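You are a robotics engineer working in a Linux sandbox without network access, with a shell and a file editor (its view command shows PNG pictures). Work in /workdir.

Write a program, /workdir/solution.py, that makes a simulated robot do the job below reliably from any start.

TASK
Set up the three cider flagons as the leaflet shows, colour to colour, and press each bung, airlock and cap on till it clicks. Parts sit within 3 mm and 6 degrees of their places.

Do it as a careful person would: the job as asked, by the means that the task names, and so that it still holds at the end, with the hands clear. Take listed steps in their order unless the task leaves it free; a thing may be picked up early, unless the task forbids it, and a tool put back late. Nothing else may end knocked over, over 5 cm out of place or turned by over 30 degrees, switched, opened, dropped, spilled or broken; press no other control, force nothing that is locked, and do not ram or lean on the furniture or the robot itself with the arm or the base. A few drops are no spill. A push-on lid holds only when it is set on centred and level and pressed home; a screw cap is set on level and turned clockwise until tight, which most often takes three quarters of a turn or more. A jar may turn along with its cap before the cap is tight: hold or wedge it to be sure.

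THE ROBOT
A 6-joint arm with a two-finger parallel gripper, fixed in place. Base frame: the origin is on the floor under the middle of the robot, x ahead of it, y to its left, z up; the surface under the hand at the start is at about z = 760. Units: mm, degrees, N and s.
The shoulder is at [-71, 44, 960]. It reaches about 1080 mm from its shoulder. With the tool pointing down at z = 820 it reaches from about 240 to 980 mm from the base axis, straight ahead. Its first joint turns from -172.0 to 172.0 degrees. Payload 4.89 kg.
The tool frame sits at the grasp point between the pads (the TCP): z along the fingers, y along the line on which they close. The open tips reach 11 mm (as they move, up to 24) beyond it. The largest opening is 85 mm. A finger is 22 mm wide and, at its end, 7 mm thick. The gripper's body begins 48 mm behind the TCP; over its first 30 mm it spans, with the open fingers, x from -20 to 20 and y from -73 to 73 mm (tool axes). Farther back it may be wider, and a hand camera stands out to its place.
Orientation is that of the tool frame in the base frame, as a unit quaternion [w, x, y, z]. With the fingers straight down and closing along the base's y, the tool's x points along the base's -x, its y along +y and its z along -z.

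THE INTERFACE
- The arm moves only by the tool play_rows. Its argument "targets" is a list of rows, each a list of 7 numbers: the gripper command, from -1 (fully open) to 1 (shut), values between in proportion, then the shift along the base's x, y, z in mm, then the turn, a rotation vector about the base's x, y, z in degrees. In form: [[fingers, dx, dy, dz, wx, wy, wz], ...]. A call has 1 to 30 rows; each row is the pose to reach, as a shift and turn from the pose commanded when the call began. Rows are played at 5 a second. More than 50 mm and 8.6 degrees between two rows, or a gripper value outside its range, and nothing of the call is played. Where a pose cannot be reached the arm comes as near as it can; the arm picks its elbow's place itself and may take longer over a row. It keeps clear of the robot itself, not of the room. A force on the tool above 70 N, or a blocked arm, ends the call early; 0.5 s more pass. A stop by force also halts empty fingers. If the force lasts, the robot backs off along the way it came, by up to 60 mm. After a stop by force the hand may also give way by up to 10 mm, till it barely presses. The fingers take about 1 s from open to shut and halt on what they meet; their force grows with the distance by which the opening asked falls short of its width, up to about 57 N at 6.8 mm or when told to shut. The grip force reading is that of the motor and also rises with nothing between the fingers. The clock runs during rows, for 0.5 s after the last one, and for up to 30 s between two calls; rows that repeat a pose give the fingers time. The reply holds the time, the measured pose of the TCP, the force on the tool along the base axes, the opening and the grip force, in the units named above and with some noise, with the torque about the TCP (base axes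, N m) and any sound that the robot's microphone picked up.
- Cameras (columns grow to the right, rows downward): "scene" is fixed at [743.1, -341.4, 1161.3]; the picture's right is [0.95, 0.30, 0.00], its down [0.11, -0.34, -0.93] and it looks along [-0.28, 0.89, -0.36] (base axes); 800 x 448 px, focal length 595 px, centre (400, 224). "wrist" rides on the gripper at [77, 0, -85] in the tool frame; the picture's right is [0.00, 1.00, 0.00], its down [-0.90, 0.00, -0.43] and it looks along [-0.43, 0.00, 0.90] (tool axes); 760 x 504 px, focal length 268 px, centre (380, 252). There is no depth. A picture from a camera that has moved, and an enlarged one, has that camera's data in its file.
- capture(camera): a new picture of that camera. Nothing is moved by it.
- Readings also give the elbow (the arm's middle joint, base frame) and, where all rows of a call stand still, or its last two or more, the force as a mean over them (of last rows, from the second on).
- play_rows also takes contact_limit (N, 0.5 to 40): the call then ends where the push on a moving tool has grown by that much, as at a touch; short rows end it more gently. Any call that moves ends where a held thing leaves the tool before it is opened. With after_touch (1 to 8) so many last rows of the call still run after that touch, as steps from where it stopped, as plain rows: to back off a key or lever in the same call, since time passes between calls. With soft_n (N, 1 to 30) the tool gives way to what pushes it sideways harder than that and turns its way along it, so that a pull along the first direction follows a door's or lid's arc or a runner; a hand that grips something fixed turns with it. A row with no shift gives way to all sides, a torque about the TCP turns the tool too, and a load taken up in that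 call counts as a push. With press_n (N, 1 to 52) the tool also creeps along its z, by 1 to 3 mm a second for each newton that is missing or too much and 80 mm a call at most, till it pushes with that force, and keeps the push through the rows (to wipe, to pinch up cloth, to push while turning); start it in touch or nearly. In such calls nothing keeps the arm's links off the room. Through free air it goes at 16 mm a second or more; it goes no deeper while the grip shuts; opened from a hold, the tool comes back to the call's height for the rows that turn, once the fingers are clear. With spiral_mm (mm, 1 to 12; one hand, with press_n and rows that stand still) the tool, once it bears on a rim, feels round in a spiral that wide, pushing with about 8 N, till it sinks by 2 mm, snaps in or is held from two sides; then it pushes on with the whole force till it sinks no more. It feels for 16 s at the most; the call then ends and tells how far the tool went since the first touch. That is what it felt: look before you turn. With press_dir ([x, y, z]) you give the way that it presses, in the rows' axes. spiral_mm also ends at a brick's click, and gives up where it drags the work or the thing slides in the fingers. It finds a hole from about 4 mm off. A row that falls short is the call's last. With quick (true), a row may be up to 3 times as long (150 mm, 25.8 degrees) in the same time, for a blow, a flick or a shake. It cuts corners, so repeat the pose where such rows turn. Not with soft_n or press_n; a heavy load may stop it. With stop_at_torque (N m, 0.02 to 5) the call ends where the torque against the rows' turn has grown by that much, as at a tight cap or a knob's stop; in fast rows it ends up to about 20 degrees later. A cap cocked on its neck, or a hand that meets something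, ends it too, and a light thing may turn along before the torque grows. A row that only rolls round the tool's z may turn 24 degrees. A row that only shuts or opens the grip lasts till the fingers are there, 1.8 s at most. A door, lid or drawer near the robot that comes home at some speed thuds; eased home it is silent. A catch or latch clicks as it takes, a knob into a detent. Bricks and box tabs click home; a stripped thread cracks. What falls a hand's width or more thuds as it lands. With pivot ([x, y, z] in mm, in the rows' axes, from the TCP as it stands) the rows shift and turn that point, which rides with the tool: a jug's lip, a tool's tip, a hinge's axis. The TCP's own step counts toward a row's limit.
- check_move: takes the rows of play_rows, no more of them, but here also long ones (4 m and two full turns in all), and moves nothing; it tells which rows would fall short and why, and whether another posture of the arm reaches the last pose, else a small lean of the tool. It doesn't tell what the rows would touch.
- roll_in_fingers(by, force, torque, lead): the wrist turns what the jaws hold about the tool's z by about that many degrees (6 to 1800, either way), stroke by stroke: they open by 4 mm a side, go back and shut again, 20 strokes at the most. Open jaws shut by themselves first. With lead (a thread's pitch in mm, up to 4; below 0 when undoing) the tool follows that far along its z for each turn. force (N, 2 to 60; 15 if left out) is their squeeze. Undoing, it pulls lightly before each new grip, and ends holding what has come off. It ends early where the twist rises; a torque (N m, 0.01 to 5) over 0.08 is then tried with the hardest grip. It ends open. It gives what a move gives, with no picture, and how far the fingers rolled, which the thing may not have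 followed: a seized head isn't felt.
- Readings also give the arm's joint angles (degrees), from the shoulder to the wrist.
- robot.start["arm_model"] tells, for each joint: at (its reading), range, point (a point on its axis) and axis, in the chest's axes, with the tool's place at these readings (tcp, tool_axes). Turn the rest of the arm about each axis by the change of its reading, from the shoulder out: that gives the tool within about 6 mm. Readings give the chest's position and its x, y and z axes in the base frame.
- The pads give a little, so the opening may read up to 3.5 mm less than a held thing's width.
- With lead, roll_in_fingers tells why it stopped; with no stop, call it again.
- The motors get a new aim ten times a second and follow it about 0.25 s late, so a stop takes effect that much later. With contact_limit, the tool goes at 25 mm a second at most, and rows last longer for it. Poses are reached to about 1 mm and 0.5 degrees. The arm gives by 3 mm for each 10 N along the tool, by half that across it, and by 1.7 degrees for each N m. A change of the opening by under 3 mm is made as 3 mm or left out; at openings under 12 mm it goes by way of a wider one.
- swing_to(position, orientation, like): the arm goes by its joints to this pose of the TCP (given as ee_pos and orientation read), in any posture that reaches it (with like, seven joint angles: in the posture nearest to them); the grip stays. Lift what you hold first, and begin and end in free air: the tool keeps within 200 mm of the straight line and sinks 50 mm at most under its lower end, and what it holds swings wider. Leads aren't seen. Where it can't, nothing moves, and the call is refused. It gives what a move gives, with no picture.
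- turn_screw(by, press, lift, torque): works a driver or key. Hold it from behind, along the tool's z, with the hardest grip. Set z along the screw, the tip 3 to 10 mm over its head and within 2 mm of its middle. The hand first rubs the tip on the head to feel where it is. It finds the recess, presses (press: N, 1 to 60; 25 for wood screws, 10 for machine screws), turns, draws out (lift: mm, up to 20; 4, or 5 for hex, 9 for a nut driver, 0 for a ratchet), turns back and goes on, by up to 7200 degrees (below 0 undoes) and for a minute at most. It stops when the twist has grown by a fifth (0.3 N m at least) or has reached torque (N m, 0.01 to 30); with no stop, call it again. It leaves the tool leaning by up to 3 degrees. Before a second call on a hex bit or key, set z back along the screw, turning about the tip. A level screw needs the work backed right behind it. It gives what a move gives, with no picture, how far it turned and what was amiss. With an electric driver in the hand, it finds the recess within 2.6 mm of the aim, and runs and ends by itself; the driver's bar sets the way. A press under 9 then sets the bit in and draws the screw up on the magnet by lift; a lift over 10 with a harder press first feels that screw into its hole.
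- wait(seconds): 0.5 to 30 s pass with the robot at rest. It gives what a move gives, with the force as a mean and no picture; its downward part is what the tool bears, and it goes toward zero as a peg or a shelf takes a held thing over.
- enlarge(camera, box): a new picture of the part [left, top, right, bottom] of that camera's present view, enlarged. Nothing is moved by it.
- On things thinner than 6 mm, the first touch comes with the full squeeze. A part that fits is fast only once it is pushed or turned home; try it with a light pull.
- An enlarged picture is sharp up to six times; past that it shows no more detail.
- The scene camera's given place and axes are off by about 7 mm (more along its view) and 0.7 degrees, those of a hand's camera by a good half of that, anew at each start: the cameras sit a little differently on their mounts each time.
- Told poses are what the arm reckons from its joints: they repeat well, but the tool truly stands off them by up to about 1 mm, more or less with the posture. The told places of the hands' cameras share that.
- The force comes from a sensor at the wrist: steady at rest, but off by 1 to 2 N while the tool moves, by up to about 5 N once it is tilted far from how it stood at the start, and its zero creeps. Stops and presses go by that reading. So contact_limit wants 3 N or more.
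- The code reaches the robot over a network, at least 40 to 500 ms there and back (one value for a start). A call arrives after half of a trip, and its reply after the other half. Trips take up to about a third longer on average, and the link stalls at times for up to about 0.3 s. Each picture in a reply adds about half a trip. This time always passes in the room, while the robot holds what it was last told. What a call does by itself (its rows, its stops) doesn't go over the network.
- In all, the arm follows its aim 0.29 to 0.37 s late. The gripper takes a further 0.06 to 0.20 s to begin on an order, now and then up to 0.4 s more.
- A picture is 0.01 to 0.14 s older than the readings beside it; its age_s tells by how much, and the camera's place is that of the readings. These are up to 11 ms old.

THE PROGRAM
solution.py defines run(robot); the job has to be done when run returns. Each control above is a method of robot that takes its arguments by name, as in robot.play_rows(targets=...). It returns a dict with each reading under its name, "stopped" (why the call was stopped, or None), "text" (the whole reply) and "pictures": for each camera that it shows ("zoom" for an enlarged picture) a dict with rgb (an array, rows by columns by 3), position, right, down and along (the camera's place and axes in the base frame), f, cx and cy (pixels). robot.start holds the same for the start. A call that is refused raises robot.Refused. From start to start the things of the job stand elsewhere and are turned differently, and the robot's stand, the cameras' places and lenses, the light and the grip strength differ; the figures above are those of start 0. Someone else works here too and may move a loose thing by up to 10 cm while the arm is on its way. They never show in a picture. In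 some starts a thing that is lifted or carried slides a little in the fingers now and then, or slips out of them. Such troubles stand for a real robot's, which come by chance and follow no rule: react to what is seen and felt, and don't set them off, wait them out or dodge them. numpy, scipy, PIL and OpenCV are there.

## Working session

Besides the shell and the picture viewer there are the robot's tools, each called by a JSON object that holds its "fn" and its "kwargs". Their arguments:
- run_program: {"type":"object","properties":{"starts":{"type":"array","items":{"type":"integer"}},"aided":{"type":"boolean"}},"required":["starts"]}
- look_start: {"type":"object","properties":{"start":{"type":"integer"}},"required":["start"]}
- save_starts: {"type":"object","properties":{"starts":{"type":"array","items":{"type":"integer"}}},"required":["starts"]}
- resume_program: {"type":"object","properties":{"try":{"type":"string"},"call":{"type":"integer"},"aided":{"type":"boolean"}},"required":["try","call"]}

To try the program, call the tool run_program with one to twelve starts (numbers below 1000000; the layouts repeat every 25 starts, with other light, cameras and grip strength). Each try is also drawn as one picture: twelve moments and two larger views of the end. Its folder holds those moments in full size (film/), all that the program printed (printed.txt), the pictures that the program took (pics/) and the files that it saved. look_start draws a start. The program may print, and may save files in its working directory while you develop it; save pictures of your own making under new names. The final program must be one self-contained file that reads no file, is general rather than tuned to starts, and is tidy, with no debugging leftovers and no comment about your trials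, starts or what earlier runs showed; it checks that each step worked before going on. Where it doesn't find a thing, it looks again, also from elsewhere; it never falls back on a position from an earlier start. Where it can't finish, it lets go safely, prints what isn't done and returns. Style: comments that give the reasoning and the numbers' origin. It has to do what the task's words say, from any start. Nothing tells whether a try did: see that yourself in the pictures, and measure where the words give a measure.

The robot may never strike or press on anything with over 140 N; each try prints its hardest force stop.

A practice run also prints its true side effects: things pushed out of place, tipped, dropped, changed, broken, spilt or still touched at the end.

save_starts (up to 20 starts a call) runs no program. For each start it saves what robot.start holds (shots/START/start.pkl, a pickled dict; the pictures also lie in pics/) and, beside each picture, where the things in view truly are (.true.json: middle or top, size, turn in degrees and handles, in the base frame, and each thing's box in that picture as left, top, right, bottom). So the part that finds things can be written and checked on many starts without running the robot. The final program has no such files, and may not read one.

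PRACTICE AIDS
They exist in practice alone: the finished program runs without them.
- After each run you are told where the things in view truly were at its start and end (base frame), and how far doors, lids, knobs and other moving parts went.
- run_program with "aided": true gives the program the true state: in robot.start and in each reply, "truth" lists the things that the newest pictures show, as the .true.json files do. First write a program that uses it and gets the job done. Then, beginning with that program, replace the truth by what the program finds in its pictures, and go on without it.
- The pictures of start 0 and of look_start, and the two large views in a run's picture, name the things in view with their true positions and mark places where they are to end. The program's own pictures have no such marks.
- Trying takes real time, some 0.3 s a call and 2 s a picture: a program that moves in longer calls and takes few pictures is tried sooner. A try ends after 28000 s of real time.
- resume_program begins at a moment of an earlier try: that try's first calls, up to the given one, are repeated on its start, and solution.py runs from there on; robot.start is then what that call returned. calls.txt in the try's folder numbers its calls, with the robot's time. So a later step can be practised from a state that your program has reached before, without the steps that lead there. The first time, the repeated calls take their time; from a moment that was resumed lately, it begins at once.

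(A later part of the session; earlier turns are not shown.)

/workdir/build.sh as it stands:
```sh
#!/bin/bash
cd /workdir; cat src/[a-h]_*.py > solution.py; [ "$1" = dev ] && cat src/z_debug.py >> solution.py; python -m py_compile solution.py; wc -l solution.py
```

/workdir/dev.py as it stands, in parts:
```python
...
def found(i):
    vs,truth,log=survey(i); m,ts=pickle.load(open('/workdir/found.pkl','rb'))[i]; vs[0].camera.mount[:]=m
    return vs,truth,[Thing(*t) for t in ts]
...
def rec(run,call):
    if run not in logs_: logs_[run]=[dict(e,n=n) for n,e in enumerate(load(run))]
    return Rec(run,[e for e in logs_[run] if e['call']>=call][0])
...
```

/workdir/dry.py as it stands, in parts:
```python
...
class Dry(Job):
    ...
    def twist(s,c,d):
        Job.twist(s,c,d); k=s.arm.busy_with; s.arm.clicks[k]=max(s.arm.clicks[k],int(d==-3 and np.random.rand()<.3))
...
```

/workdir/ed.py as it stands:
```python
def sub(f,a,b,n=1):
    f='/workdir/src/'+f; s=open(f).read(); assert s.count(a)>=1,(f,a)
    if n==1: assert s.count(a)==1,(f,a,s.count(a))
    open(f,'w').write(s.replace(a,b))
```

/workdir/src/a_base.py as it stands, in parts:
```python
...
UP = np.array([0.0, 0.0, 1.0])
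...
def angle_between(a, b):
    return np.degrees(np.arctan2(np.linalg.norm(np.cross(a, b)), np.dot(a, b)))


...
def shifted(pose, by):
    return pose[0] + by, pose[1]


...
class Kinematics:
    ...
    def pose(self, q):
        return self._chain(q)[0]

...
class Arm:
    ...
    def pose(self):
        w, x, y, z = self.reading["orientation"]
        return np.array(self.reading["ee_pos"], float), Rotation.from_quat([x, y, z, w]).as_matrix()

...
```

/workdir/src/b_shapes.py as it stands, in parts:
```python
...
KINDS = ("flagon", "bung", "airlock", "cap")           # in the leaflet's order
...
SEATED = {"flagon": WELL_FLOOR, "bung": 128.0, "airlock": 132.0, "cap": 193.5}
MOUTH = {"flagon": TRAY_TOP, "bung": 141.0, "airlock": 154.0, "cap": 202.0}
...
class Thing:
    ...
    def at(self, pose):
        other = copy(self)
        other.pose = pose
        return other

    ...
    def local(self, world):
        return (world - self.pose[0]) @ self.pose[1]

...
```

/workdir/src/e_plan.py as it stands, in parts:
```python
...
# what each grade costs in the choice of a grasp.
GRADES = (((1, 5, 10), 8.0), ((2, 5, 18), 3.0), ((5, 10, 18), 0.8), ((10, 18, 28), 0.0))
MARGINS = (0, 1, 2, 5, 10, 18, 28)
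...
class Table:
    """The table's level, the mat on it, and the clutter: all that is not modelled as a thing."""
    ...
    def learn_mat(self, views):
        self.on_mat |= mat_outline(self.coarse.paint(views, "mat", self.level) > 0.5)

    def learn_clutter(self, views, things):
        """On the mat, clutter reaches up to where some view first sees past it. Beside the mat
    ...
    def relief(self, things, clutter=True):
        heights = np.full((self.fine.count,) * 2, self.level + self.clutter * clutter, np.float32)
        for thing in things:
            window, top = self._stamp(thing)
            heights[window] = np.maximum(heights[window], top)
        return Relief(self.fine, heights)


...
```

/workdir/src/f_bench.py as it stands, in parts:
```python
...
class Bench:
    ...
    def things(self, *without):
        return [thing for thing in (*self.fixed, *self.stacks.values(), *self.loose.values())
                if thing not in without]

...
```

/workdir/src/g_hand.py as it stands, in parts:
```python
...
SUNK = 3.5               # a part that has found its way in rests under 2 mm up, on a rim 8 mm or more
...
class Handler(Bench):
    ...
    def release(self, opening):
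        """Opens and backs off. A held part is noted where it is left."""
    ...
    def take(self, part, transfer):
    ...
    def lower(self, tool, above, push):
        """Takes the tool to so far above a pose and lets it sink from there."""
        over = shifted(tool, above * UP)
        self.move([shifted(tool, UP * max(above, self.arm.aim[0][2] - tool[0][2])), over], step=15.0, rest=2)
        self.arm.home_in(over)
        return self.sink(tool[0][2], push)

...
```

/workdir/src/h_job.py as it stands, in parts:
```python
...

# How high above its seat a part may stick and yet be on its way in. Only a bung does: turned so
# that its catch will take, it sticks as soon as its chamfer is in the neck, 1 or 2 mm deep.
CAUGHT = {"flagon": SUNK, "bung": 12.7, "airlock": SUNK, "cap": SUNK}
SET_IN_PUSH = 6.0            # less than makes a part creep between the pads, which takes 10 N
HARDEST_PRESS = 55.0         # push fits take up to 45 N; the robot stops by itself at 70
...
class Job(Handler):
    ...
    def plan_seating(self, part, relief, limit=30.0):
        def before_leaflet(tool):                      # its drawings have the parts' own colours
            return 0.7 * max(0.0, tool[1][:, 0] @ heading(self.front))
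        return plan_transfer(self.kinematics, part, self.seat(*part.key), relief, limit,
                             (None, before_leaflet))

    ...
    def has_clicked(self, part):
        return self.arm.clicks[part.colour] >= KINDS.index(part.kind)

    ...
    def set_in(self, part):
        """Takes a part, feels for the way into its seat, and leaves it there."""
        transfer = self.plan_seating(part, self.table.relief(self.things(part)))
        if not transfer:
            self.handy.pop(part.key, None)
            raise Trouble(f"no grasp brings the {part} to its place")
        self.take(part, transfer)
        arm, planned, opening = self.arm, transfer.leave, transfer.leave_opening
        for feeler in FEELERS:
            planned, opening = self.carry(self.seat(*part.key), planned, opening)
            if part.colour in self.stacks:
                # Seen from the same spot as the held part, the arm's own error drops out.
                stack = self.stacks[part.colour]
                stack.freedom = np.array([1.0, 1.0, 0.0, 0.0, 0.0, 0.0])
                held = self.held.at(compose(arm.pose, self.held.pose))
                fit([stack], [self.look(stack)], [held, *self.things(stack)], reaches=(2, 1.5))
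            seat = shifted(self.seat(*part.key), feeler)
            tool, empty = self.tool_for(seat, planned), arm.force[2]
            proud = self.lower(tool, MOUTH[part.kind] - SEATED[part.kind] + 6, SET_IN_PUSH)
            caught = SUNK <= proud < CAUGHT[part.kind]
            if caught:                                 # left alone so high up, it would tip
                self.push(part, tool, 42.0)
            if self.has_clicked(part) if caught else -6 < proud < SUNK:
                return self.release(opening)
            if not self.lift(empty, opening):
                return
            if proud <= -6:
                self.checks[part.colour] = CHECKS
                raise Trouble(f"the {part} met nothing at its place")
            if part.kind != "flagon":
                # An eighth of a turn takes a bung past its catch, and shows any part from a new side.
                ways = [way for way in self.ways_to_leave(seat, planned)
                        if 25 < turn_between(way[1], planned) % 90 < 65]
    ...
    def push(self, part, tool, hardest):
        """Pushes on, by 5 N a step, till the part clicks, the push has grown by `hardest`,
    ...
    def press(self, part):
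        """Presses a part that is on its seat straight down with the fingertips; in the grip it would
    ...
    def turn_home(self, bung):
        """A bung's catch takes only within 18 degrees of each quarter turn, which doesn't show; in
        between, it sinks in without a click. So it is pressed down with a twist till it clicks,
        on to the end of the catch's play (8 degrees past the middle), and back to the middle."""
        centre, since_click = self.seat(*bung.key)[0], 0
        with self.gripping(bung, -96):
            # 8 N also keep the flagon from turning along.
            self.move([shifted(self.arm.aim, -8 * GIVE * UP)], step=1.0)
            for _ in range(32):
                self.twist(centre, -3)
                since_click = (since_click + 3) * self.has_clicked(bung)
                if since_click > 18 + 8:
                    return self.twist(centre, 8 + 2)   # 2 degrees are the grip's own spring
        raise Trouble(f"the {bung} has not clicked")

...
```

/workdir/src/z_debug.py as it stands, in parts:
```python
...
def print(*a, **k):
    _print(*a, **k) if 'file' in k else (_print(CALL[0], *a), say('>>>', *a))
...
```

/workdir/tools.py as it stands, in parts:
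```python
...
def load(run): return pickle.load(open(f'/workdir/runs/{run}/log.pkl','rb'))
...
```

```bash
cd /workdir && for r in "3 335 356" "4 276 294" "4 442 462" "4 491 505"; do set -- $r; echo == $r; awk -v a=$2 -v b=$3 '$1>=a && $1<=b' runs/027_start$1/trace.txt | sed -E 's/ +/ /g' | cut -c1-160; done
```

```text
== 3 335 356
335 t698.0 n16 d [ 0. 0. -30.1] at [728.1 486.4 917.2] miss [-0.7 -0.7 21.9] F [-1.2 0.1 1.3] T [-0.01, -0.12, 0.01] gap 30.5/49 6.0 stopped in row 8: the force
336 t699.4 n3 d [ 0. 0. -2.5] at [728.1 486.4 917.2] miss [0. 0. 2.5] F [-2.1 -0.3 6.1] T [-0.04, -0.1, 0.01] gap 30.5/50 
337 t700.8 n3 d [ 0. 0. -2.5] at [728.1 486.4 917. ] miss [0. 0. 4.8] F [-2.4 -0.6 9.2] T [-0.04, -0.06, 0.01] gap 30.5/50 
338 t702.2 n3 d [ 0. 0. -2.5] at [727.9 486.3 916.1] miss [-0.2 -0.1 6.4] F [-2.7 -0.7 11.7] T [-0.06, -0.04, 0.01] gap 30.5/50 
339 t703.6 n3 d [ 0. 0. -2.5] at [728.1 486.5 915.3] miss [0. 0.1 8.1] F [-2.7 -0.7 13.8] T [-0.08, -0.02, 0.0] gap 30.5/50 
340 t705.0 n3 d [ 0. 0. -2.5] at [728.3 486.5 914.5] miss [0.2 0.1 9.8] F [-4. -1.1 17.8] T [-0.09, -0.01, 0.02] gap 30.5/50 
341 t706.4 n3 d [ 0. 0. -2.5] at [728.3 486.4 912. ] miss [0.2 0. 9.8] F [-3. -0.7 16.7] T [-0.11, 0.07, -0.01] gap 30.5/49 
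342 t707.8 n3 d [ 0. 0. -2.5] at [728.3 486.4 912. ] miss [ 0.2 0. 12.3] F [-4.2 -1.4 20.8] T [-0.1, 0.1, 0.0] gap 30.5/50 
343 t709.2 n3 d [ 0. 0. -2.5] at [728.3 486.4 912. ] miss [ 0.2 0. 14.8] F [-4.8 -2. 26.2] T [-0.09, 0.15, -0.01] gap 30.5/50 
344 t710.6 n3 d [ 0. 0. -2.5] at [728.3 486.4 911.5] miss [ 0.2 0. 16.8] F [-4.9 -2.1 28.8] T [-0.1, 0.18, -0.01] gap 30.5/50 
345 t712.0 n3 d [ 0. 0. -2.5] at [728.6 486.4 911. ] miss [ 0.5 0. 18.8] F [-4.8 -1.9 32.5] T [-0.11, 0.12, -0.03] gap 30.5/51 
346 t713.4 n3 d [ 0. 0. -2.5] at [728.8 486.4 910.5] miss [ 0.7 0. 20.8] F [-3.1 -2.2 35.8] T [-0.07, 0.06, -0.05] gap 30.5/50 
347 t714.8 n3 d [ 0. 0. -2.5] at [729.3 486.3 908.9] miss [ 1.2 -0.1 21.7] F [-3.3 -2.2 37.6] T [-0.09, 0.01, -0.14] gap 30.5/50 
348 t716.2 n3 d [ 0. 0. -2.5] at [729.6 486.2 905.9] miss [ 1.5 -0.2 21.2] F [-2.6 -1. 37.3] T [-0.11, 0.1, -0.2] gap 30.0/50 
349 t717.6 n3 d [ 0. 0. -2.5] at [729.8 486.6 903.7] miss [ 1.7 0.2 21.5] F [-0.4 -1.2 36.6] T [-0.19, 0.13, -0.02] gap 29.3/49 
350 t719.0 n3 d [ 0. 0. -2.5] at [729.8 486.6 903.7] miss [ 1.7 0.2 24. ] F [-1.3 -1.6 42. ] T [-0.22, 0.16, -0.04] gap 29.3/49 
351 t720.4 n3 d [ 0. 0. -2.5] at [729.7 486.6 903.7] miss [ 1.6 0.2 26.5] F [-1.9 -1.7 45.4] T [-0.26, 0.18, -0.06] gap 29.3/50 
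352 t724.0 n14 d [ 0. 0. 26.5] at [728.3 486.6 906.4] miss [0.2 0.2 2.7] F [ 1.1 -1.3 4.2] T [-0.15, -0.06, -0.02] gap 29.3/48 
353 t725.8 n5 d [ 0. 0. 12.] at [728.2 486.2 915.4] miss [ 0.1 -0.2 -0.3] F [-0.9 0.1 0.1] T [0.0, -0.12, 0.02] gap 28.8/48 
354 t728.0 n7 d [ 0. 0. 63.] at [728.5 486.6 978.3] miss [ 0.4 0.2 -0.4] F [-0.7 1. -0.3] T [-0.17, -0.02, 0.02] gap 28.8/48 
355 t732.0 n15 d [0.3 0.4 2.6] at [728.5 487.6 981.1] miss [ 0.1 0.8 -0.2] F [ 0.1 0.1 -0.3] T [-0.01, 0.05, 0.02] gap 28.8/48 
== 4 276 294
276 t575.7 n15 d [ 0. 0. -30.] at [650.8 490.6 913.4] miss [ 0.7 0.2 21.3] F [0.4 0.2 0.7] T [-0.02, -0.13, 0.02] gap 28.3/61 6.0 stopped in row 8: the force on
277 t577.0 n3 d [ 0. 0. -2.5] at [650.4 490.8 913.6] miss [-0.4 0.2 2.7] F [2.2 0.4 4.2] T [0.07, -0.16, 0.02] gap 28.3/60 
278 t578.3 n3 d [ 0. 0. -2.5] at [650.7 490.7 913.2] miss [-0.1 0.1 4.8] F [ 2. -0.6 9. ] T [0.03, -0.14, 0.02] gap 28.3/61 
279 t579.6 n3 d [ 0. 0. -2.5] at [650.3 490.4 906.3] miss [-0.5 -0.2 0.4] F [ 1.6 -1.1 1.5] T [-0.04, -0.1, 0.01] gap 28.3/61 
280 t581.0 n3 d [ 0. 0. -2.5] at [650.6 490.2 904.6] miss [-0.2 -0.4 1.2] F [ 1.9 -1.6 2.3] T [0.03, -0.09, 0.01] gap 28.3/61 
281 t582.3 n3 d [ 0. 0. -2.5] at [650.6 490.1 904.4] miss [-0.2 -0.5 3.5] F [ 3.2 -1.2 6.2] T [-0.03, -0.18, 0.03] gap 28.3/61 
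282 t583.6 n3 d [ 0. 0. -2.5] at [650.7 490.1 904.4] miss [-0.1 -0.5 6. ] F [ 1.3 -4.2 12.2] T [-0.07, -0.07, 0.03] gap 28.3/61 
283 t585.0 n3 d [ 0. 0. -2.5] at [650.6 490.1 904.4] miss [-0.2 -0.5 8.5] F [ 0.7 -4.5 16. ] T [-0.1, -0.05, 0.03] gap 28.3/60 
284 t586.3 n3 d [ 0. 0. -2.5] at [650.6 490.1 904.3] miss [-0.2 -0.5 10.9] F [-0.6 -5. 21.6] T [-0.12, -0.07, 0.01] gap 28.3/61 
285 t587.6 n3 d [ 0. 0. -2.5] at [650.6 490.1 904.3] miss [-0.2 -0.5 13.4] F [-1.2 -5.4 25.4] T [-0.13, -0.04, 0.02] gap 28.3/61 
286 t588.9 n3 d [ 0. 0. -2.5] at [650.6 490.1 904.3] miss [-0.2 -0.5 15.9] F [-2.2 -6. 31.2] T [-0.15, -0.03, 0.0] gap 28.3/60 
287 t590.2 n3 d [ 0. 0. -2.5] at [650.5 490.1 904.3] miss [-0.3 -0.5 18.4] F [-2.7 -6.1 34.9] T [-0.19, -0.01, 0.02] gap 28.3/61 
288 t591.6 n3 d [ 0. 0. -2.5] at [650.5 490.1 904.3] miss [-0.3 -0.5 20.9] F [-3.8 -6.9 40.6] T [-0.2, 0.01, 0.01] gap 28.3/60 
289 t592.9 n3 d [ 0. 0. -2.5] at [650.5 490.1 904.3] miss [-0.3 -0.5 23.4] F [-4.3 -7.1 44.1] T [-0.23, 0.04, 0.0] gap 28.3/61 
290 t596.0 n12 d [ 0. 0. 23.4] at [650.3 490.6 904.6] miss [-0.5 0. 0.3] F [ 2. -1.5 1.5] T [-0.11, -0.17, 0.0] gap 28.3/60 
291 t597.7 n5 d [ 0. 0. 12.] at [649.7 490.3 916.3] miss [-1.1 -0.3 0. ] F [-0.3 -0.4 0.6] T [0.02, -0.07, -0.02] gap 28.3/61 
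292 t599.9 n7 d [ 0. 0. 63.] at [649.5 490.4 979.7] miss [-1.3 -0.2 0.4] F [-0.2 0. 0.3] T [-0.01, 0.01, -0.01] gap 28.3/61 
293 t602.5 n9 d [-0.7 -0.2 -1.2] at [648.9 490.3 978.6] miss [-1.2 -0.1 0.5] F [-0.1 0. 0. ] T [-0.02, -0.02, -0.01] gap 28.3/61 
== 4 442 462
442 t844.8 n15 d [ 0. 0. -30.] at [727.6 415. 918.3] miss [ 0.3 0.4 21.6] F [1.8 0.3 1.4] T [0.04, -0.13, 0.01] gap 30.7/61 6.0 stopped in row 8: the force on t
443 t846.1 n3 d [ 0. 0. -2.5] at [727.9 415.2 918. ] miss [0.3 0.2 2.2] F [1.9 1. 5.8] T [0.05, -0.23, 0.01] gap 30.7/60 
444 t847.5 n3 d [ 0. 0. -2.5] at [727.9 415. 918. ] miss [0.3 0. 4.7] F [2.1 1.8 9.6] T [0.08, -0.2, -0.01] gap 30.7/61 
445 t848.8 n3 d [ 0. 0. -2.5] at [728.2 415.2 917.9] miss [0.6 0.2 7.1] F [ 1.5 -0.4 13.1] T [0.01, -0.14, -0.01] gap 30.7/61 
446 t850.1 n3 d [ 0. 0. -2.5] at [727.9 415.3 916.5] miss [0.3 0.3 8.2] F [ 1. -0.6 15.1] T [-0.02, -0.13, -0.01] gap 30.7/61 
447 t851.4 n3 d [ 0. 0. -2.5] at [728. 415.3 913.2] miss [0.4 0.3 7.4] F [ 1.1 -0.4 13.9] T [-0.05, -0.16, -0.03] gap 30.7/61 
448 t852.8 n3 d [ 0. 0. -2.5] at [728. 415.3 913.2] miss [0.4 0.3 9.9] F [-0.1 -0.9 19.3] T [-0.09, -0.09, -0.04] gap 30.7/60 
449 t854.1 n3 d [ 0. 0. -2.5] at [727.9 415.3 913.2] miss [ 0.3 0.3 12.4] F [-1. -1.4 23.1] T [-0.06, -0.07, -0.06] gap 30.7/61 
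450 t855.4 n3 d [ 0. 0. -2.5] at [727.9 415.3 913.2] miss [ 0.3 0.3 14.9] F [-2. -1.6 28.7] T [-0.12, -0.04, -0.07] gap 30.7/60 
451 t856.7 n3 d [ 0. 0. -2.5] at [727.9 415.3 913.1] miss [ 0.3 0.3 17.3] F [-2.5 -1.8 32.5] T [-0.14, 0.03, -0.06] gap 30.7/61 
452 t858.1 n3 d [ 0. 0. -2.5] at [728. 415.2 911.9] miss [ 0.4 0.2 18.6] F [-3.3 -2.1 36. ] T [-0.12, -0.04, -0.07] gap 30.7/61 
453 t859.4 n3 d [ 0. 0. -2.5] at [727.9 415.1 911.2] miss [ 0.3 0.1 20.4] F [-3.5 -0.4 38.3] T [-0.03, -0.02, -0.07] gap 30.7/61 
454 t860.7 n3 d [ 0. 0. -2.5] at [728.6 415.6 909.7] miss [ 1. 0.6 21.4] F [-3.5 -0.4 39.8] T [0.04, 0.02, -0.07] gap 30.7/61 
455 t862.0 n3 d [ 0. 0. -2.5] at [728.5 415.7 907.4] miss [ 0.9 0.7 21.6] F [-3.9 -0.4 39.7] T [0.02, 0.01, -0.07] gap 30.7/60 
456 t863.4 n3 d [ 0. 0. -2.5] at [728.6 415.8 904.4] miss [ 1. 0.8 21.1] F [-3.6 -0.4 39.4] T [0.05, 0.09, -0.05] gap 30.7/60 
457 t864.7 n3 d [ 0. 0. -2.5] at [728.6 415.8 904.4] miss [ 1. 0.8 23.6] F [-2. -0.8 43.6] T [0.08, 0.14, -0.07] gap 30.7/60 
458 t867.8 n12 d [ 0. 0. 23.6] at [727.7 415.4 905. ] miss [0.1 0.4 0.6] F [2.1 1.7 0.6] T [0.16, -0.2, -0.07] gap 30.7/60 
459 t869.5 n5 d [ 0. 0. 12.] at [727.1 414.8 916.4] miss [-0.5 -0.2 0. ] F [-0.4 -0.4 0.1] T [0.02, -0.04, 0.0] gap 30.7/60 
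460 t871.6 n7 d [ 0. 0. 63.] at [727.4 414.8 979.7] miss [-0.2 -0.2 0.3] F [-0.4 -0.3 -0.1] T [-0.01, -0.07, -0.01] gap 30.7/61 
461 t875.3 n14 d [-0.3 -0.4 3.3] at [726.8 414.3 982.7] miss [-0.5 -0.3 0. ] F [-0.4 -0.4 0.1] T [0.05, -0.05, 0.01] gap 30.7/60 
== 4 491 505
491 t939.1 n15 d [ 0. 0. -30.] at [728.5 414.4 916.8] miss [ 0.7 0.2 21.8] F [-0.8 -0.6 2.3] T [0.07, -0.13, 0.05] gap 28.3/61 6.0 stopped in row 8: the force o
492 t940.4 n3 d [ 0. 0. -2.5] at [728.4 414.2 917. ] miss [-0.1 -0.2 2.7] F [-1.1 1.6 6.2] T [0.13, -0.13, 0.04] gap 28.3/61 
493 t941.7 n3 d [ 0. 0. -2.5] at [728.4 414.2 917. ] miss [-0.1 -0.2 5.2] F [-1.6 1.3 10.1] T [0.14, -0.09, 0.05] gap 28.3/60 
494 t943.0 n3 d [ 0. 0. -2.5] at [728.4 414.1 917. ] miss [-0.1 -0.3 7.7] F [-2.5 1.1 15.4] T [0.09, -0.03, 0.04] gap 28.3/61 
495 t944.4 n3 d [ 0. 0. -2.5] at [728.4 414.1 916.3] miss [-0.1 -0.3 9.5] F [-2.7 1. 17.6] T [0.08, -0.02, 0.04] gap 28.3/60 
496 t946.0 n3 d [ 0. 0. -2.5] at [728.7 414.5 913. ] miss [0.2 0.1 8.7] F [-2.3 1.1 16.9] T [0.14, -0.03, 0.17] gap 28.3/61 
497 t947.3 n3 d [ 0. 0. -2.5] at [728.6 414.5 913. ] miss [ 0.1 0.1 11.2] F [-0.7 1.1 20.7] T [0.11, -0.05, 0.15] gap 28.3/60 
498 t948.6 n3 d [ 0. 0. -2.5] at [728.6 414.5 912.9] miss [ 0.1 0.1 13.6] F [-1.5 0.9 26.3] T [0.06, 0.03, 0.12] gap 28.3/61 
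499 t950.0 n3 d [ 0. 0. -2.5] at [728.7 414.5 912.9] miss [ 0.2 0.1 16.1] F [-4.8 0.1 30.2] T [0.04, 0.07, 0.1] gap 28.3/60 
500 t951.3 n3 d [ 0. 0. -2.5] at [728.5 414.5 912.9] miss [ 0. 0.1 18.6] F [-3.4 -0.1 35.3] T [0.04, 0.06, 0.09] gap 28.3/60 
501 t952.6 n3 d [ 0. 0. -2.5] at [728.8 414.5 912.5] miss [ 0.3 0.1 20.7] F [-4. -0.2 38.6] T [0.04, 0.09, 0.1] gap 28.3/60 
502 t953.9 n3 d [ 0. 0. -2.5] at [728.6 414.7 911. ] miss [ 0.1 0.3 21.7] F [-4.5 0.3 40.4] T [0.02, 0.05, 0.1] gap 28.9/61 
503 t955.3 n3 d [ 0. 0. -2.5] at [728.9 414.8 909.3] miss [ 0.4 0.4 22.5] F [-4.6 -0.1 42.3] T [-0.01, 0.12, 0.09] gap 28.9/61 
504 t956.6 n3 d [ 0. 0. -2.5] at [728.8 415.1 907.9] miss [ 0.3 0.7 23.6] F [-4.8 -0.6 44.4] T [0.03, 0.17, 0.1] gap 28.9/60 
505 t959.7 n12 d [ 0. 0. 23.6] at [728.4 414.5 904.8] miss [-0.1 0.1 -3.1] F [ 2. 2.1 -4.3] T [0.21, -0.4, 0.05] gap 28.9/61 heard: snap
```

```bash
cd /workdir && for s in 2 0 3 4 5 6 7 9; do echo == $s; awk '/inspect .* bung/{f=1} /inspect .* (airlock|cap|flagon)/{f=0} f' runs/027_start$s/say.txt | grep -E "sunk|pushed|snap|pressed" | awk '{ $1="";$2=""; print}' | sed -E 's/stack.*//; s/ +/ /g; s/F \[[^]]* ([-0-9.]+) ?\]/F \1/' | tr '\n' '|' | sed 's/pressed \([a-z]*\) bung \([A-Za-z]*\)|/\2\n/g' | cut -c1-330; echo; done
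```

```text
== 2
 sunk to 0.4 F 0.7 gap 29.9 | sunk to -0.7 F 0.6 gap 0.0| SILENT
 ! ['heard: snap'] F 6.6| sunk to 9.8 F -0.1 gap 31.0 | pushed to -2.6 F 42.3 gap 30.2| sunk to 0.6 F 0.7 gap 30.2 | sunk to -0.9 F 0.5 gap 0.0| SILENT
 ! ['heard: snap'] F 5.8| sunk to 0.7 F 0.3 gap 28.4 | sunk to -2.2 F 0.4 gap 0.0| SILENT
 ! ['heard: snap'] F 6.5|

== 0
 sunk to 0.4 F 1.9 gap 29.9 | sunk to -0.6 F 1.5 gap 0.0| SILENT
 ! ['heard: snap'] F 9.4| sunk to 11.2 F 2.6 gap 30.9 | ! ['heard: snap'] F 27.5| pushed to -0.5 F 27.5 gap 30.9| sunk to -0.7 F 2.2 gap 0.0| clicked
 sunk to 11.4 F 4.1 gap 28.9 | ! ['heard: snap'] F 40.8| pushed to -1.9 F 40.8 gap 28.6| sunk to 0.2 F 2.7 gap 0.0| clicked

== 3
 sunk to 0.1 F 0.3 gap 30.0 | sunk to -0.9 F 0.7 gap 0.0| SILENT
 ! ['heard: snap'] F -0.3| sunk to 0.9 F 0.2 gap 28.3 | sunk to -0.9 F 0.4 gap 0.0| SILENT
 ! ['heard: snap'] F 11.2| sunk to 10.9 F 1.3 gap 30.5 | pushed to -2.6 F 45.4 gap 29.3| sunk to 1.0 F 0.8 gap 28.8 | sunk to -0.1 F 0.2 gap 30.7 | sunk to -0.8 F 0.3 gap 0.0| SILENT
 ! ['heard: snap'] F 6.9|

== 4
 sunk to -0.2 F 0.9 gap 30.4 | sunk to -1.1 F 0.6 gap 0.0| SILENT
 ! ['heard: snap'] F 8.1| sunk to 10.3 F 0.7 gap 28.3 | pushed to 1.2 F 44.1 gap 28.3| sunk to 1.4 F 0.9 gap 28.3 | sunk to 8.6 F -1.3 gap 30.7 | pushed to -3.2 F 43. gap 30.7| sunk to 11.3 F 1.1 gap 30.7 | pushed to -0.2 F 44.9 gap 30.4| sunk to 1.0 F 1.4 gap 0.0| SILENT
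 ! ['heard: snap'] F 6.0| ! ['heard: snap'] F 0.4| sunk to 10.6 F 1.4 gap 30.7 | pushed to -3.3 F 43.6 gap 30.7| sunk to 0.2 F 0.6 gap 30.7 | sunk to 10.8 F 2.3 gap 28.3 | pushed to 1.9 F 44.4 gap 28.9| ! ['heard: snap'] F -4.3| sunk to -0.2 F 1.1 gap 0.0| clicked

== 5
 sunk to 11.2 F 1.6 gap 28.8 | pushed to 3.1 F 45. gap 28.8| sunk to 0.9 F 0.6 gap 28.8 | sunk to -0.7 F 0.5 gap 0.0| SILENT
 ! ['heard: snap'] F 7.0| sunk to 0.0 F 0.7 gap 30.7 | sunk to -0.7 F 0. gap 0.0| SILENT
 ! ['heard: snap'] F 7.6| sunk to 11.3 F 1. gap 30.4 | ! ['heard: snap'] F 29.7| pushed to -1.9 F 29.7 gap 30.4| sunk to -0.8 F 0.8 gap 0.0| clicked

== 6
 sunk to 0.7 F 1.2 gap 29.9 | sunk to -1.0 F 1.8 gap 0.0| SILENT
 ! ['heard: snap'] F 8.0| sunk to 0.4 F 1.3 gap 30.3 | sunk to -0.9 F 1.5 gap 0.0| SILENT
 ! ['heard: snap'] F 7.8| sunk to 1.5 F 1.7 gap 28.9 | sunk to -1.0 F 1.3 gap 0.0| SILENT
 ! ['heard: snap'] F 8.0|

== 7
 sunk to 10.3 F 1.7 gap 30.4 | ! ['heard: snap'] F 19.9| pushed to -0.2 F 19.9 gap 30.4| sunk to -0.5 F -0.2 gap 0.0| clicked
 sunk to -0.0 F 0.3 gap 30.4 | sunk to -0.7 F 0.8 gap 0.0| SILENT
 ! ['heard: snap'] F 6.9| sunk to 11.2 F 1.5 gap 30.8 | ! ['heard: snap'] F 27.0| pushed to -0.8 F 27. gap 30.4| sunk to -0.3 F 0.7 gap 0.0| clicked

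== 9
 sunk to 1.7 F 0.4 gap 23.1 | sunk to 1.9 F 0.6 gap 28.4 | sunk to -1.2 F 1.1 gap 0.0| SILENT
 ! ['heard: snap'] F 6.7| sunk to 1.4 F 0.6 gap 28.7 | sunk to -1.1 F 0.4 gap 0.0| SILENT
 ! ['heard: snap'] F 6.8| sunk to 1.7 F 1. gap 28.4 | sunk to -1.4 F 0.7 gap 0.0| SILENT
 ! ['heard: snap'] F 8.8|
```

```bash
cd /workdir && sed -n 1,75p runs/027_start9/say.txt | grep -vE "label|held gap" | cut -c1-150; grep -h "stack.*bungrel" runs/02[67]_*/say.txt | grep -o "bungrel.*" | awk '{print $2}' | sort -n | uniq -c
```

```text
25 t78 survey: level 740.7 mount [1.75, -0.62, 2.42, 0.17, 0.09, 0.62] missing [] cpu 24
25 t78 PARK ('red', 'airlock')
31 t94 inspect red airlock at [-10.2  77.3  20. ] err [-0.8 -1.2  0.7] tilt 97/97 m0.94 free
31 t94   take cost 8.4 lean 27/30 open 42/50
46 t132   sunk to 0.3 F [0.4 0.1 1.2] gap 31.7 
48 t135 PARK ('yellow', 'airlock')
54 t144 inspect yellow airlock at [110.8  26.2  22.9] err [-0.5 -1.   0.6] tilt 93/92 m0.92 free
54 t144   take cost 2.6 lean 15/0 open 50/50
68 t177   sunk to 1.2 F [-0.7  0.3  0.6] gap 31.7 
79 t198   take cost 0.0 lean 0/0 open 52/52
92 t223   sunk to 0.9 F [ 0.1 -0.3 -4.5] gap 32.3 
115 t261   take cost 11.4 lean 30/30 open 52/52
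130 t298   sunk to 0.8 F [-1.5  0.1 -6.9] gap 34.0 
140 t315   hand at yellow flagon 117.5 lean 0
157 t352   hand at yellow flagon 117.5 lean 0
181 t396   take cost 0.0 lean 0/0 open 52/52
196 t429   sunk to 8.3 F [-0.1  0.  -6.6] gap 33.7 
202 t440   sunk to 0.4 F [ 0.   0.  -4.5] gap 33.3 
218 t467 inspect red bung at [70.9 92.9 13. ] err [-0.5 -0.6  0.7] tilt 0/0 m0.97 
218 t467 >>> Trying again: no grasp brings the red bung to its place
218 t467 PARK ('red', 'bung')
224 t479 inspect red bung at [70.8 92.8 13. ] err [-0.6 -0.6  0.7] tilt 0/0 m0.97 
224 t479 >>> Trying again: there is no room to take hold of the red bung
224 t479 PARK ('red', 'bung')
230 t501 inspect red bung at [70.8 92.7 13. ] err [-0.7 -0.7  0.7] tilt 0/0 m0.97 
230 t501 >>> Trying again: there is no room to take hold of the red bung
230 t501 PARK ('red', 'bung')
236 t522 inspect red bung at [70.8 92.7 13. ] err [-0.6 -0.7  0.7] tilt 0/0 m0.97 
236 t522 >>> Trying again: there is no room to take hold of the red bung
236 t522 PARK ('red', 'bung')
242 t545 inspect red bung at [70.7 92.9 13. ] err [-0.6 -0.5  0.7] tilt 0/0 m0.97 
242 t545   take cost 5.0 lean 15/15 open 41/49
257 t583   sunk to 1.7 F [0.5 0.  0.4] gap 23.1 stack [-107.1    0.1] err [ 0.2 -1.1  1.2]
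266 t599 inspect red bung at [-178.7 -200.5   13. ] err [-0.4 -1.   0.7] tilt 0/0 m0.97 
266 t599   take cost 1.6 lean 0/0 open 49/49
282 t633   sunk to 1.9 F [0.4 0.2 0.6] gap 28.4 stack [-107.4    0.1] err [-0.1 -0.9  1.2]
284 t636   hand at red bung 26 lean 0
288 t646   sunk to -1.2 F [0.5 0.1 1.1] gap 0.0 
      5 -5
     20 -4
     38 -3
     34 -2
     41 -1
     26 0
      7 1
      5 2
```

```bash
cd /workdir && cat dev.py dry.py; ls runs/027_start9; sed -n 160,204p runs/027_start9/say.txt | head -0; grep -E "^(19[0-9]|20[0-2]) " runs/027_start9/say.txt | cut -c1-160
```

```text
import glob,time,pickle,sys
for f in sorted(glob.glob('/workdir/src/[a-h]_*.py')): exec(compile(open(f).read(),f,'exec'))
from tools import mont,sv,load
np.set_printoptions(precision=2,suppress=True,linewidth=220)
def mkview(p,cam):
    return View(p,cam,Thing('hand',None,(p['tcp'],p['R']),hand_shape(round(min(p['gap'],85)))) if p['cam']!='scene' else None)
def survey(i):
    log,truth=sv(i); cam=Camera(); ps=[p for p in log if p['cam']=='wrist']
    cam.learn_mat([p['rgb'] for p in ps]); return [mkview(p,cam) for p in ps],truth,log
def draw(view,things,zoom=1,others=None):
    im=cv2.resize(view.rgb,None,fx=zoom,fy=zoom,interpolation=cv2.INTER_CUBIC)
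    for t in things:
        for paint,P,uv,n,s in outline(view,t,[o for o in (others or things) if o is not t]):
            for u in uv: cv2.circle(im,(int(u[0]*zoom*16-8),int(u[1]*zoom*16-8)),16,(255,255,255) if paint!='white' else (255,0,255),-1,cv2.LINE_AA,4)
    return im
def paints(view):
    o=np.zeros(view.rgb.shape,np.float32)
    for k,c in dict(mat=(0,70,0),wood=(110,70,30),white=(170,170,170),red=(255,0,0),yellow=(255,255,0),blue=(0,80,255)).items():
        m=view.map(k)[...,None]; o=o*(1-m)+m*c
    return np.uint8(o*(.4+.6*view.map('clear')[...,None])+40*(1-view.map('clear')[...,None]))
DEBUG=[0]
def tmatch(thing,truth):
    nm={'flagon':'stoneware flagon','cap':'dust cap','stand':'airlock stand'}.get(thing.kind,thing.kind)
    ts=[t for t in truth if t['name']==nm]
    if not ts: return None,np.full(3,np.nan)
    t=min(ts,key=lambda t:np.linalg.norm(t['centre']-thing.middle)); return t,thing.middle-t['centre']
def found(i):
    vs,truth,log=survey(i); m,ts=pickle.load(open('/workdir/found.pkl','rb'))[i]; vs[0].camera.mount[:]=m
    return vs,truth,[Thing(*t) for t in ts]
def crop(view,thing,things,half=45,zoom=4,paint=False):
    uv=view.project(thing.middle)[0]; u,v=np.int32(uv)
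    im=draw(view,[thing],zoom,things) if not paint else cv2.resize(paints(view),None,fx=zoom,fy=zoom,interpolation=cv2.INTER_CUBIC)
    return cv2.warpAffine(im,np.float32([[1,0,(half-u)*zoom],[0,1,(half-v)*zoom]]),(2*half*zoom,2*half*zoom))
from PIL import Image
def undump(d):
    if d is None: return None
    k,c,pose,n,fr=d; t=Thing(k,c,pose,stack_shape({5:2,8:3,9:4}[n]) if k=='flagon' and n>3 else None); t.freedom=fr; return t
class Rec:
    def __init__(s,run,e):
        s.e=e; s.call=e['call']; cam=Camera(); cam.mount=e['mount'].copy(); cam.mat=e['mat']
        rgb=np.array(Image.open(sorted([f for f in glob.glob(f'/workdir/runs/{run}/pics/*.png') if '/000_' not in f],key=lambda f:int(f.split('/')[-1].split('_')[0]))[e['n']-len(logs_[run])]).convert('RGB'))
        s.view=View(dict(rgb=rgb,position=e['told'][0],right=e['told'][1][:,0],down=e['told'][1][:,1],along=e['told'][1][:,2],f=e['f'],cx=e['centre'][0],cy=e['centre'][1]),cam,Thing('hand',None,e['hand'],hand_shape(round(min(e['gap'],85)))))
        s.things=[undump(d) for d in e['things']]; s.about=undump(e['about']); s.held=undump(e['held']); s.truth=e['truth']
        s.others=[t for t in s.things if not(s.about and t.kind==s.about.kind and t.colour==s.about.colour)]
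logs_={}
def rec(run,call):
    if run not in logs_: logs_[run]=[dict(e,n=n) for n,e in enumerate(load(run))]
    return Rec(run,[e for e in logs_[run] if e['call']>=call][0])
def show(run,calls,cols=3,size=.6,path='v/a.png'):
    ims=[]
    for c in calls:
        r=rec(run,c); im=draw(r.view,[r.about] if r.about else r.things,1,r.others if r.about else None)
        cv2.putText(im,str(r.call),(5,25),0,.8,(255,255,255),2); ims.append(im)
    mont(ims,path,cols,size)
from dev import *
import dev,sys
class R:
    def __init__(s,st): s.start=st
class FakeArm(Arm):
    pose=property(lambda s:s.__dict__.get('aim') or Arm.pose.fget(s)); gap=property(lambda s:s.opening+3); grips=True; force=np.zeros(3)
    def follow(s,poses,**k):
        for p in poses:
            if s.kinematics.joints(p,slack=8) is None: print('   UNREACHABLE',p[0],[f.name for f in __import__('traceback').extract_stack()][-5:-1])
            s.aim=p
dev.Arm=FakeArm
class Dry(Job):
    def look(s,about=None): return None
    def inspect(s,key):
        p=s.loose[key]; s.close_views(p,p.middle,30,lambda side:0.)
        if p.kind=='flagon': s.face(p.world(45*UP),50,260,from_about(heading_of(p.pose[1][:,0])),p)
        return p
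    def inspect_stack(s,c):
        st=s.stacks[c]; s.close_views(st,st.world(UP*(2*st.local_middle[2]-25)),55,from_about(s.front+45))
        if (c,'airlock') not in s.home and (c,'bung') in s.home and s.checks[c]==CHECKS-1: st.pose=twisted(st.pose,st.pose[0],-30)
        return st
    def look_at_held(s): pass
    def search(s,a): raise Trouble('search')
    def take(s,part,t):
        s.log.append('%s%s:%.0f'%(part.colour[0],part.kind[0],t.cost)); return Job.take(s,part,t)
    def close_on(s,part,tool,w,o): s.arm.follow([tool]); s.arm.opening=w-3
    def sink(s,h,push): a=s.arm.aim; s.arm.aim=(np.array([*a[0][:2],h]),a[1]); return 0.
    def push(s,part,*a): s.arm.clicks[part.colour]=KINDS.index(part.kind)
    def twist(s,c,d):
        Job.twist(s,c,d); k=s.arm.busy_with; s.arm.clicks[k]=max(s.arm.clicks[k],int(d==-3 and np.random.rand()<.3))
    def hand_at(s,*a):
        t=Job.hand_at(s,*a); l=angle_between(t[1][:,2],-UP)
        if l>1: s.log.append('L%.0f'%l)
        return t
dev.refit=lambda *a,**k:1.; dev.support=lambda *a,**k:[1.]; dev.fit=lambda *a,**k:None
for i in map(int,sys.argv[1:]):
    t0=time.time()
    vs,truth,things=found(i); st=pickle.load(open(f'shots/{i}/start.pkl','rb'))
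    j=Dry(R(st)); j.log=[]
    j.fixed=[t for t in things if t.kind not in KINDS]; j.loose={t.key:t for t in things if t.kind in KINDS}
    j.table=Table(j.fixed[0]); j.table.learn_mat(vs); j.table.learn_clutter(vs,things)
    p,a=j.arm.aim; j.arm.aim=(np.array([*p[:2],1120.]),a)
    print('==',i,j.missing(),flush=True); j.go_on(); j.withdraw(); j.report(); print('  ',*j.log,'cpu %.0f'%(time.time()-t0),flush=True)
calls.txt
film
film.png
log.pkl
pics
printed.txt
say.txt
solution.py
trace.txt
191 t414   held gap 33.7/58N m0.80 moved [ 1.1 -0.3 -0.2] [-0.2  1.3  0. ] err [-0.4 -0.9  0.2] tilt 1/0 label 0
194 t424   held gap 33.7/59N m0.90 moved [ 0.1  0.1 -0.1] [-0.1  0.2  0. ] err [-0.9  0.   0.6] tilt 0/2 label 1
196 t429   sunk to 8.3 F [-0.1  0.  -6.6] gap 33.7 
200 t434   held gap 33.7/59N m0.88 moved [0.3 0.  0. ] [-0.1  0.4  0. ] err [-1.3  0.3  1.1] tilt 0/1 label 1
202 t440   sunk to 0.4 F [ 0.   0.  -4.5] gap 33.3 
```

```bash
cd /workdir && cat > t14.py <<'EOF'
from dev import *
import dev
run='027_start9'
r=rec(run,218); vs,truth,th0=found(9); st=pickle.load(open('shots/9/start.pkl','rb'))
class R: start=st
j=Job(R()); things=r.things
j.fixed=[t for t in things if t.kind not in KINDS]; j.table=Table(j.fixed[0]); j.table.learn_mat(vs); j.table.learn_clutter(vs,th0)
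j.stacks={t.colour:t for t in things if t.kind=='flagon'}; j.loose={t.key:t for t in things if t.kind in KINDS[1:]}
p=j.loose['red','bung']; T=j.table.tray
for t in things: print(t,T.local(t.middle))
for G in [(((1, 5, 10), 8.0),),(((1, 2, 10), 14.0),((1, 5, 10), 8.0)),(((1, 5, 5), 14.0),((1, 5, 10), 8.0))]:
  dev.GRADES=G+(((2, 5, 18), 3.0), ((5, 10, 18), 0.8), ((10, 18, 28), 0.0))
  for d in (0,.5,-.5,1,-1,2):
    q=p.at(shifted(p.pose,T.pose[1]@[0,d,0]))
    tr=j.plan_seating(q,j.table.relief(j.things(p)))
    print(G[0],d,tr and (round(tr.cost,1),round(angle_between(tr.take[1][:,2],-UP)),tr.take_opening))
EOF
python t14.py
```

```text
tray [ -0. -11.  10.]
red label [-108.25  -70.68    6.1 ]
yellow label [  0.06 -69.98   6.1 ]
blue label [108.37 -68.75   6.1 ]
leaflet [ 47.64 241.38 132.5 ]
stand [221.13   9.77  15.  ]
red flagon [-107.05    0.07   73.5 ]
yellow flagon [ 1.44  0.2  73.5 ]
blue flagon [109.55  -0.45  73.5 ]
red bung [70.5  93.08 13.  ]
red cap [   4.88 -243.12    6.5 ]
yellow bung [  64.25 -140.89   13.  ]
yellow cap [ 125.24 -204.37    6.5 ]
blue bung [ -24.92 -144.19   13.  ]
blue airlock [ 251.5  -132.35   15.68]
blue cap [ -79.71 -206.14    6.5 ]
red airlock [  87.57 -297.8    16.27]
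yellow airlock [ 219.89 -232.28   17.23]
((1, 5, 10), 8.0) 0 (np.float64(13.9), 15, 49)
((1, 5, 10), 8.0) 0.5 (np.float64(13.9), 15, 49)
((1, 5, 10), 8.0) -0.5 None
((1, 5, 10), 8.0) 1 (np.float64(7.5), 15, 41)
((1, 5, 10), 8.0) -1 None
((1, 5, 10), 8.0) 2 (np.float64(6.8), 15, 49)
((1, 2, 10), 14.0) 0 (np.float64(13.9), 15, 49)
((1, 2, 10), 14.0) 0.5 (np.float64(13.9), 15, 49)
((1, 2, 10), 14.0) -0.5 (np.float64(17.8), 15, 49)
((1, 2, 10), 14.0) 1 (np.float64(7.5), 15, 41)
((1, 2, 10), 14.0) -1 (np.float64(17.8), 15, 49)
((1, 2, 10), 14.0) 2 (np.float64(6.8), 15, 49)
((1, 5, 5), 14.0) 0 (np.float64(13.9), 15, 49)
((1, 5, 5), 14.0) 0.5 (np.float64(13.9), 15, 49)
((1, 5, 5), 14.0) -0.5 None
((1, 5, 5), 14.0) 1 (np.float64(7.5), 15, 41)
((1, 5, 5), 14.0) -1 None
((1, 5, 5), 14.0) 2 (np.float64(6.8), 15, 49)
```

```bash
cd /workdir && cat > /tmp/e2.py <<'EOF'
from ed import sub
sub('e_plan.py', '''GRADES = (((1, 5, 10), 8.0), ((2, 5, 18), 3.0), ((5, 10, 18), 0.8), ((10, 18, 28), 0.0))''',
 '''GRADES = (((1, 2, 10), 14.0), ((1, 5, 10), 8.0), ((2, 10, 18), 3.0), ((5, 10, 18), 0.8), ((10, 18, 28), 0.0))''')
sub('h_job.py', '''# How high above its seat a part may stick and yet be on its way in. Only a bung does: turned so
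# that its catch will take, it sticks as soon as its chamfer is in the neck, 1 or 2 mm deep.
CAUGHT = {"flagon": SUNK, "bung": 12.7, "airlock": SUNK, "cap": SUNK}
''', '''# How high above its seat a part may be left for the fingertips to press. A bung that is turned so
# that its catch will take sticks first with just its chamfer in, and then 5 to 7 mm up.
CAUGHT = {"flagon": SUNK, "bung": 8.3, "airlock": SUNK, "cap": SUNK}
''')
sub('h_job.py', '''            proud = self.lower(tool, MOUTH[part.kind] - SEATED[part.kind] + 6, SET_IN_PUSH)
            caught = SUNK <= proud < CAUGHT[part.kind]
            if caught:                                 # left alone so high up, it would tip
                self.push(part, tool, 42.0)
            if self.has_clicked(part) if caught else -6 < proud < SUNK:
                return self.release(opening)
''', '''            proud = self.lower(tool, mouth + 6, SET_IN_PUSH)
            if SUNK < low_enough and SUNK <= proud < mouth - 0.3:
                self.push(part, tool, 26.0)            # at 30 N rubber begins to slide between the pads
                proud = arm.pose[0][2] - tool[0][2]
            if -6 < proud < low_enough:
                return self.release(opening)
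''')
sub('h_job.py', '''        arm, planned, opening = self.arm, transfer.leave, transfer.leave_opening
''', '''        arm, planned, opening = self.arm, transfer.leave, transfer.leave_opening
        mouth = MOUTH[part.kind] - SEATED[part.kind]
        # A part that two presses have not brought home is put in some other way round.
        low_enough = CAUGHT[part.kind] if self.tries[part.key] <= 2 else SUNK
''')
sub('h_job.py', '''self.twist(centre, 8 + 2)   # 2 degrees are the grip's own spring''', '''self.twist(centre, 8 + 4)   # 4 degrees are the grip's own spring''')
EOF
python /tmp/e2.py && ./build.sh dev && (python dry.py $(seq 0 12) > dry_c.txt 2>&1 & python dry.py $(seq 13 24) > dry_d.txt 2>&1 & wait); cat dry_a.txt dry_b.txt | grep cpu | awk '{n+=NF-2} END {print n}'; cat dry_c.txt dry_d.txt | grep cpu | awk '{n+=NF-2} END {print n}'; cat dry_c.txt dry_d.txt | grep -v "All three" | cut -c1-170 | uniq | head -80
```

```text
2203 solution.py
363
370
== 0 []
   ya:4 ba:8 rf:0 yf:0 bf:0 rb:2 yb:2 bb:2 ra:5 ya:4 ba:5 rc:5 yc:5 bc:5 cpu 33
== 1 []
   rb:1 ya:3 ba:11 rf:0 yf:4 bf:0 rb:2 yb:2 bb:2 ra:6 ya:4 ba:4 rc:5 yc:5 bc:5 cpu 31
== 2 []
   ra:3 ya:9 rf:0 yf:7 bf:1 rb:2 yb:2 bb:4 L15 L15 L15 ra:5 L15 ya:5 L15 ba:8 L15 rc:7 L15 yc:7 L15 bc:7 L15 cpu 32
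== 3 []
   bb:1 rf:0 yf:3 bf:0 rb:2 yb:2 bb:2 ra:5 ya:4 ba:7 rc:5 yc:5 bc:5 cpu 29
== 4 []
   bc:2 rf:0 yf:1 bf:0 rb:2 yb:2 bb:2 ra:5 ya:6 ba:8 rc:5 yc:5 bc:5 cpu 30
== 5 []
   ra:3 ba:2 rf:0 yf:1 bf:0 rb:2 yb:2 bb:2 ra:4 ya:5 ba:5 rc:5 yc:5 bc:5 cpu 29
== 6 []
   ya:3 ba:3 rf:0 yf:4 bf:0 rb:2 yb:2 bb:2 ra:7 ya:4 ba:4 rc:5 yc:5 bc:5 cpu 30
== 7 []
   ya:0 ba:1 rf:0 yf:4 bf:0 rb:2 yb:2 bb:2 ra:5 ya:5 ba:4 rc:8 yc:5 bc:8 cpu 32
== 8 [('yellow', 'flagon')]
Trying again: search
Not done: the yellow flagon is not in place; the yellow bung is not in place; the yellow airlock is not in place; the yellow cap is not in place.
   ya:2 ba:9 rf:1 bf:0 rb:2 bb:2 ra:4 L15 ba:4 L15 rc:7 L15 bc:7 L15 cpu 25
== 9 []
   rb:1 ra:9 ya:3 rf:0 yf:3 bf:0 rb:2 yb:2 bb:2 ra:4 ya:4 ba:9 rc:5 yc:5 bc:5 cpu 35
== 10 []
   rc:4 yb:0 ya:1 ba:1 rf:0 yf:1 bf:0 rb:2 yb:2 bb:2 ra:5 ya:5 ba:5 rc:5 yc:5 bc:5 cpu 40
== 11 [('yellow', 'airlock')]
Trying again: search
Not done: the yellow airlock is not in place; the yellow cap is not in place.
   rf:0 yf:1 bf:0 rb:2 yb:2 bb:2 ra:9 ba:6 rc:5 bc:5 cpu 30
== 12 []
   ya:11 ba:1 rf:0 yf:1 bf:0 rb:2 yb:2 bb:2 ra:5 ya:4 ba:5 rc:5 yc:5 bc:5 cpu 31
== 13 []
   ra:4 ba:6 rf:0 yf:1 bf:0 rb:2 yb:2 bb:2 ra:4 L15 ya:5 L15 ba:5 L15 rc:7 L15 yc:9 L15 bc:7 L15 cpu 31
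== 14 []
   ra:2 rc:6 rb:2 yc:5 rf:0 yf:0 bf:0 rb:2 yb:5 bb:4 ra:6 ya:7 ba:7 rc:5 yc:5 bc:5 cpu 115
== 15 []
   ra:3 bb:0 rf:0 yf:4 bf:0 rb:2 yb:5 bb:2 ra:4 ya:9 ba:5 rc:5 yc:5 bc:5 cpu 35
== 16 []
   rc:5 ya:3 bb:1 rf:0 yf:0 bf:4 rb:7 yb:2 bb:3 ra:8 ya:5 ba:7 rc:5 yc:7 bc:7 cpu 77
== 17 []
   ra:2 rc:13 ya:7 yc:4 rf:0 yf:0 bf:2 rb:5 yb:2 bb:2 ra:8 ya:5 ba:8 rc:8 yc:5 bc:5 cpu 73
== 18 []
   rc:2 ya:0 rf:0 yf:1 bf:0 rb:2 yb:2 bb:2 ra:11 ya:5 ba:6 rc:5 yc:5 bc:5 cpu 36
== 19 []
   ra:10 ba:2 rf:0 yf:3 bf:0 rb:2 yb:2 bb:2 ra:4 ya:9 ba:5 rc:5 yc:5 bc:5 cpu 36
== 20 []
   ra:3 rc:6 rf:0 yf:4 bf:0 rb:2 yb:2 bb:2 ra:4 L15 ya:6 L15 ba:6 L15 rc:7 L15 yc:7 L15 bc:7 L15 cpu 30
== 21 []
   ya:2 rf:0 yf:4 bf:0 rb:2 yb:4 bb:5 ra:5 ya:4 ba:9 rc:5 yc:5 bc:5 cpu 29
== 22 []
   ya:2 rf:0 yf:2 bf:0 rb:5 yb:2 bb:2 ra:7 ya:4 ba:6 rc:5 yc:5 bc:5 cpu 27
== 23 [('yellow', 'airlock')]
Trying again: search
Not done: the yellow airlock is not in place; the yellow cap is not in place.
   ra:3 ba:2 rf:0 yf:1 bf:0 rb:2 yb:2 bb:2 ra:4 ba:4 rc:5 bc:5 cpu 26
== 24 []
   ra:18 ya:3 rf:0 yf:1 bf:0 rb:6 yb:2 bb:2 ra:4 ya:4 ba:5 rc:5 yc:5 bc:5 cpu 30
```

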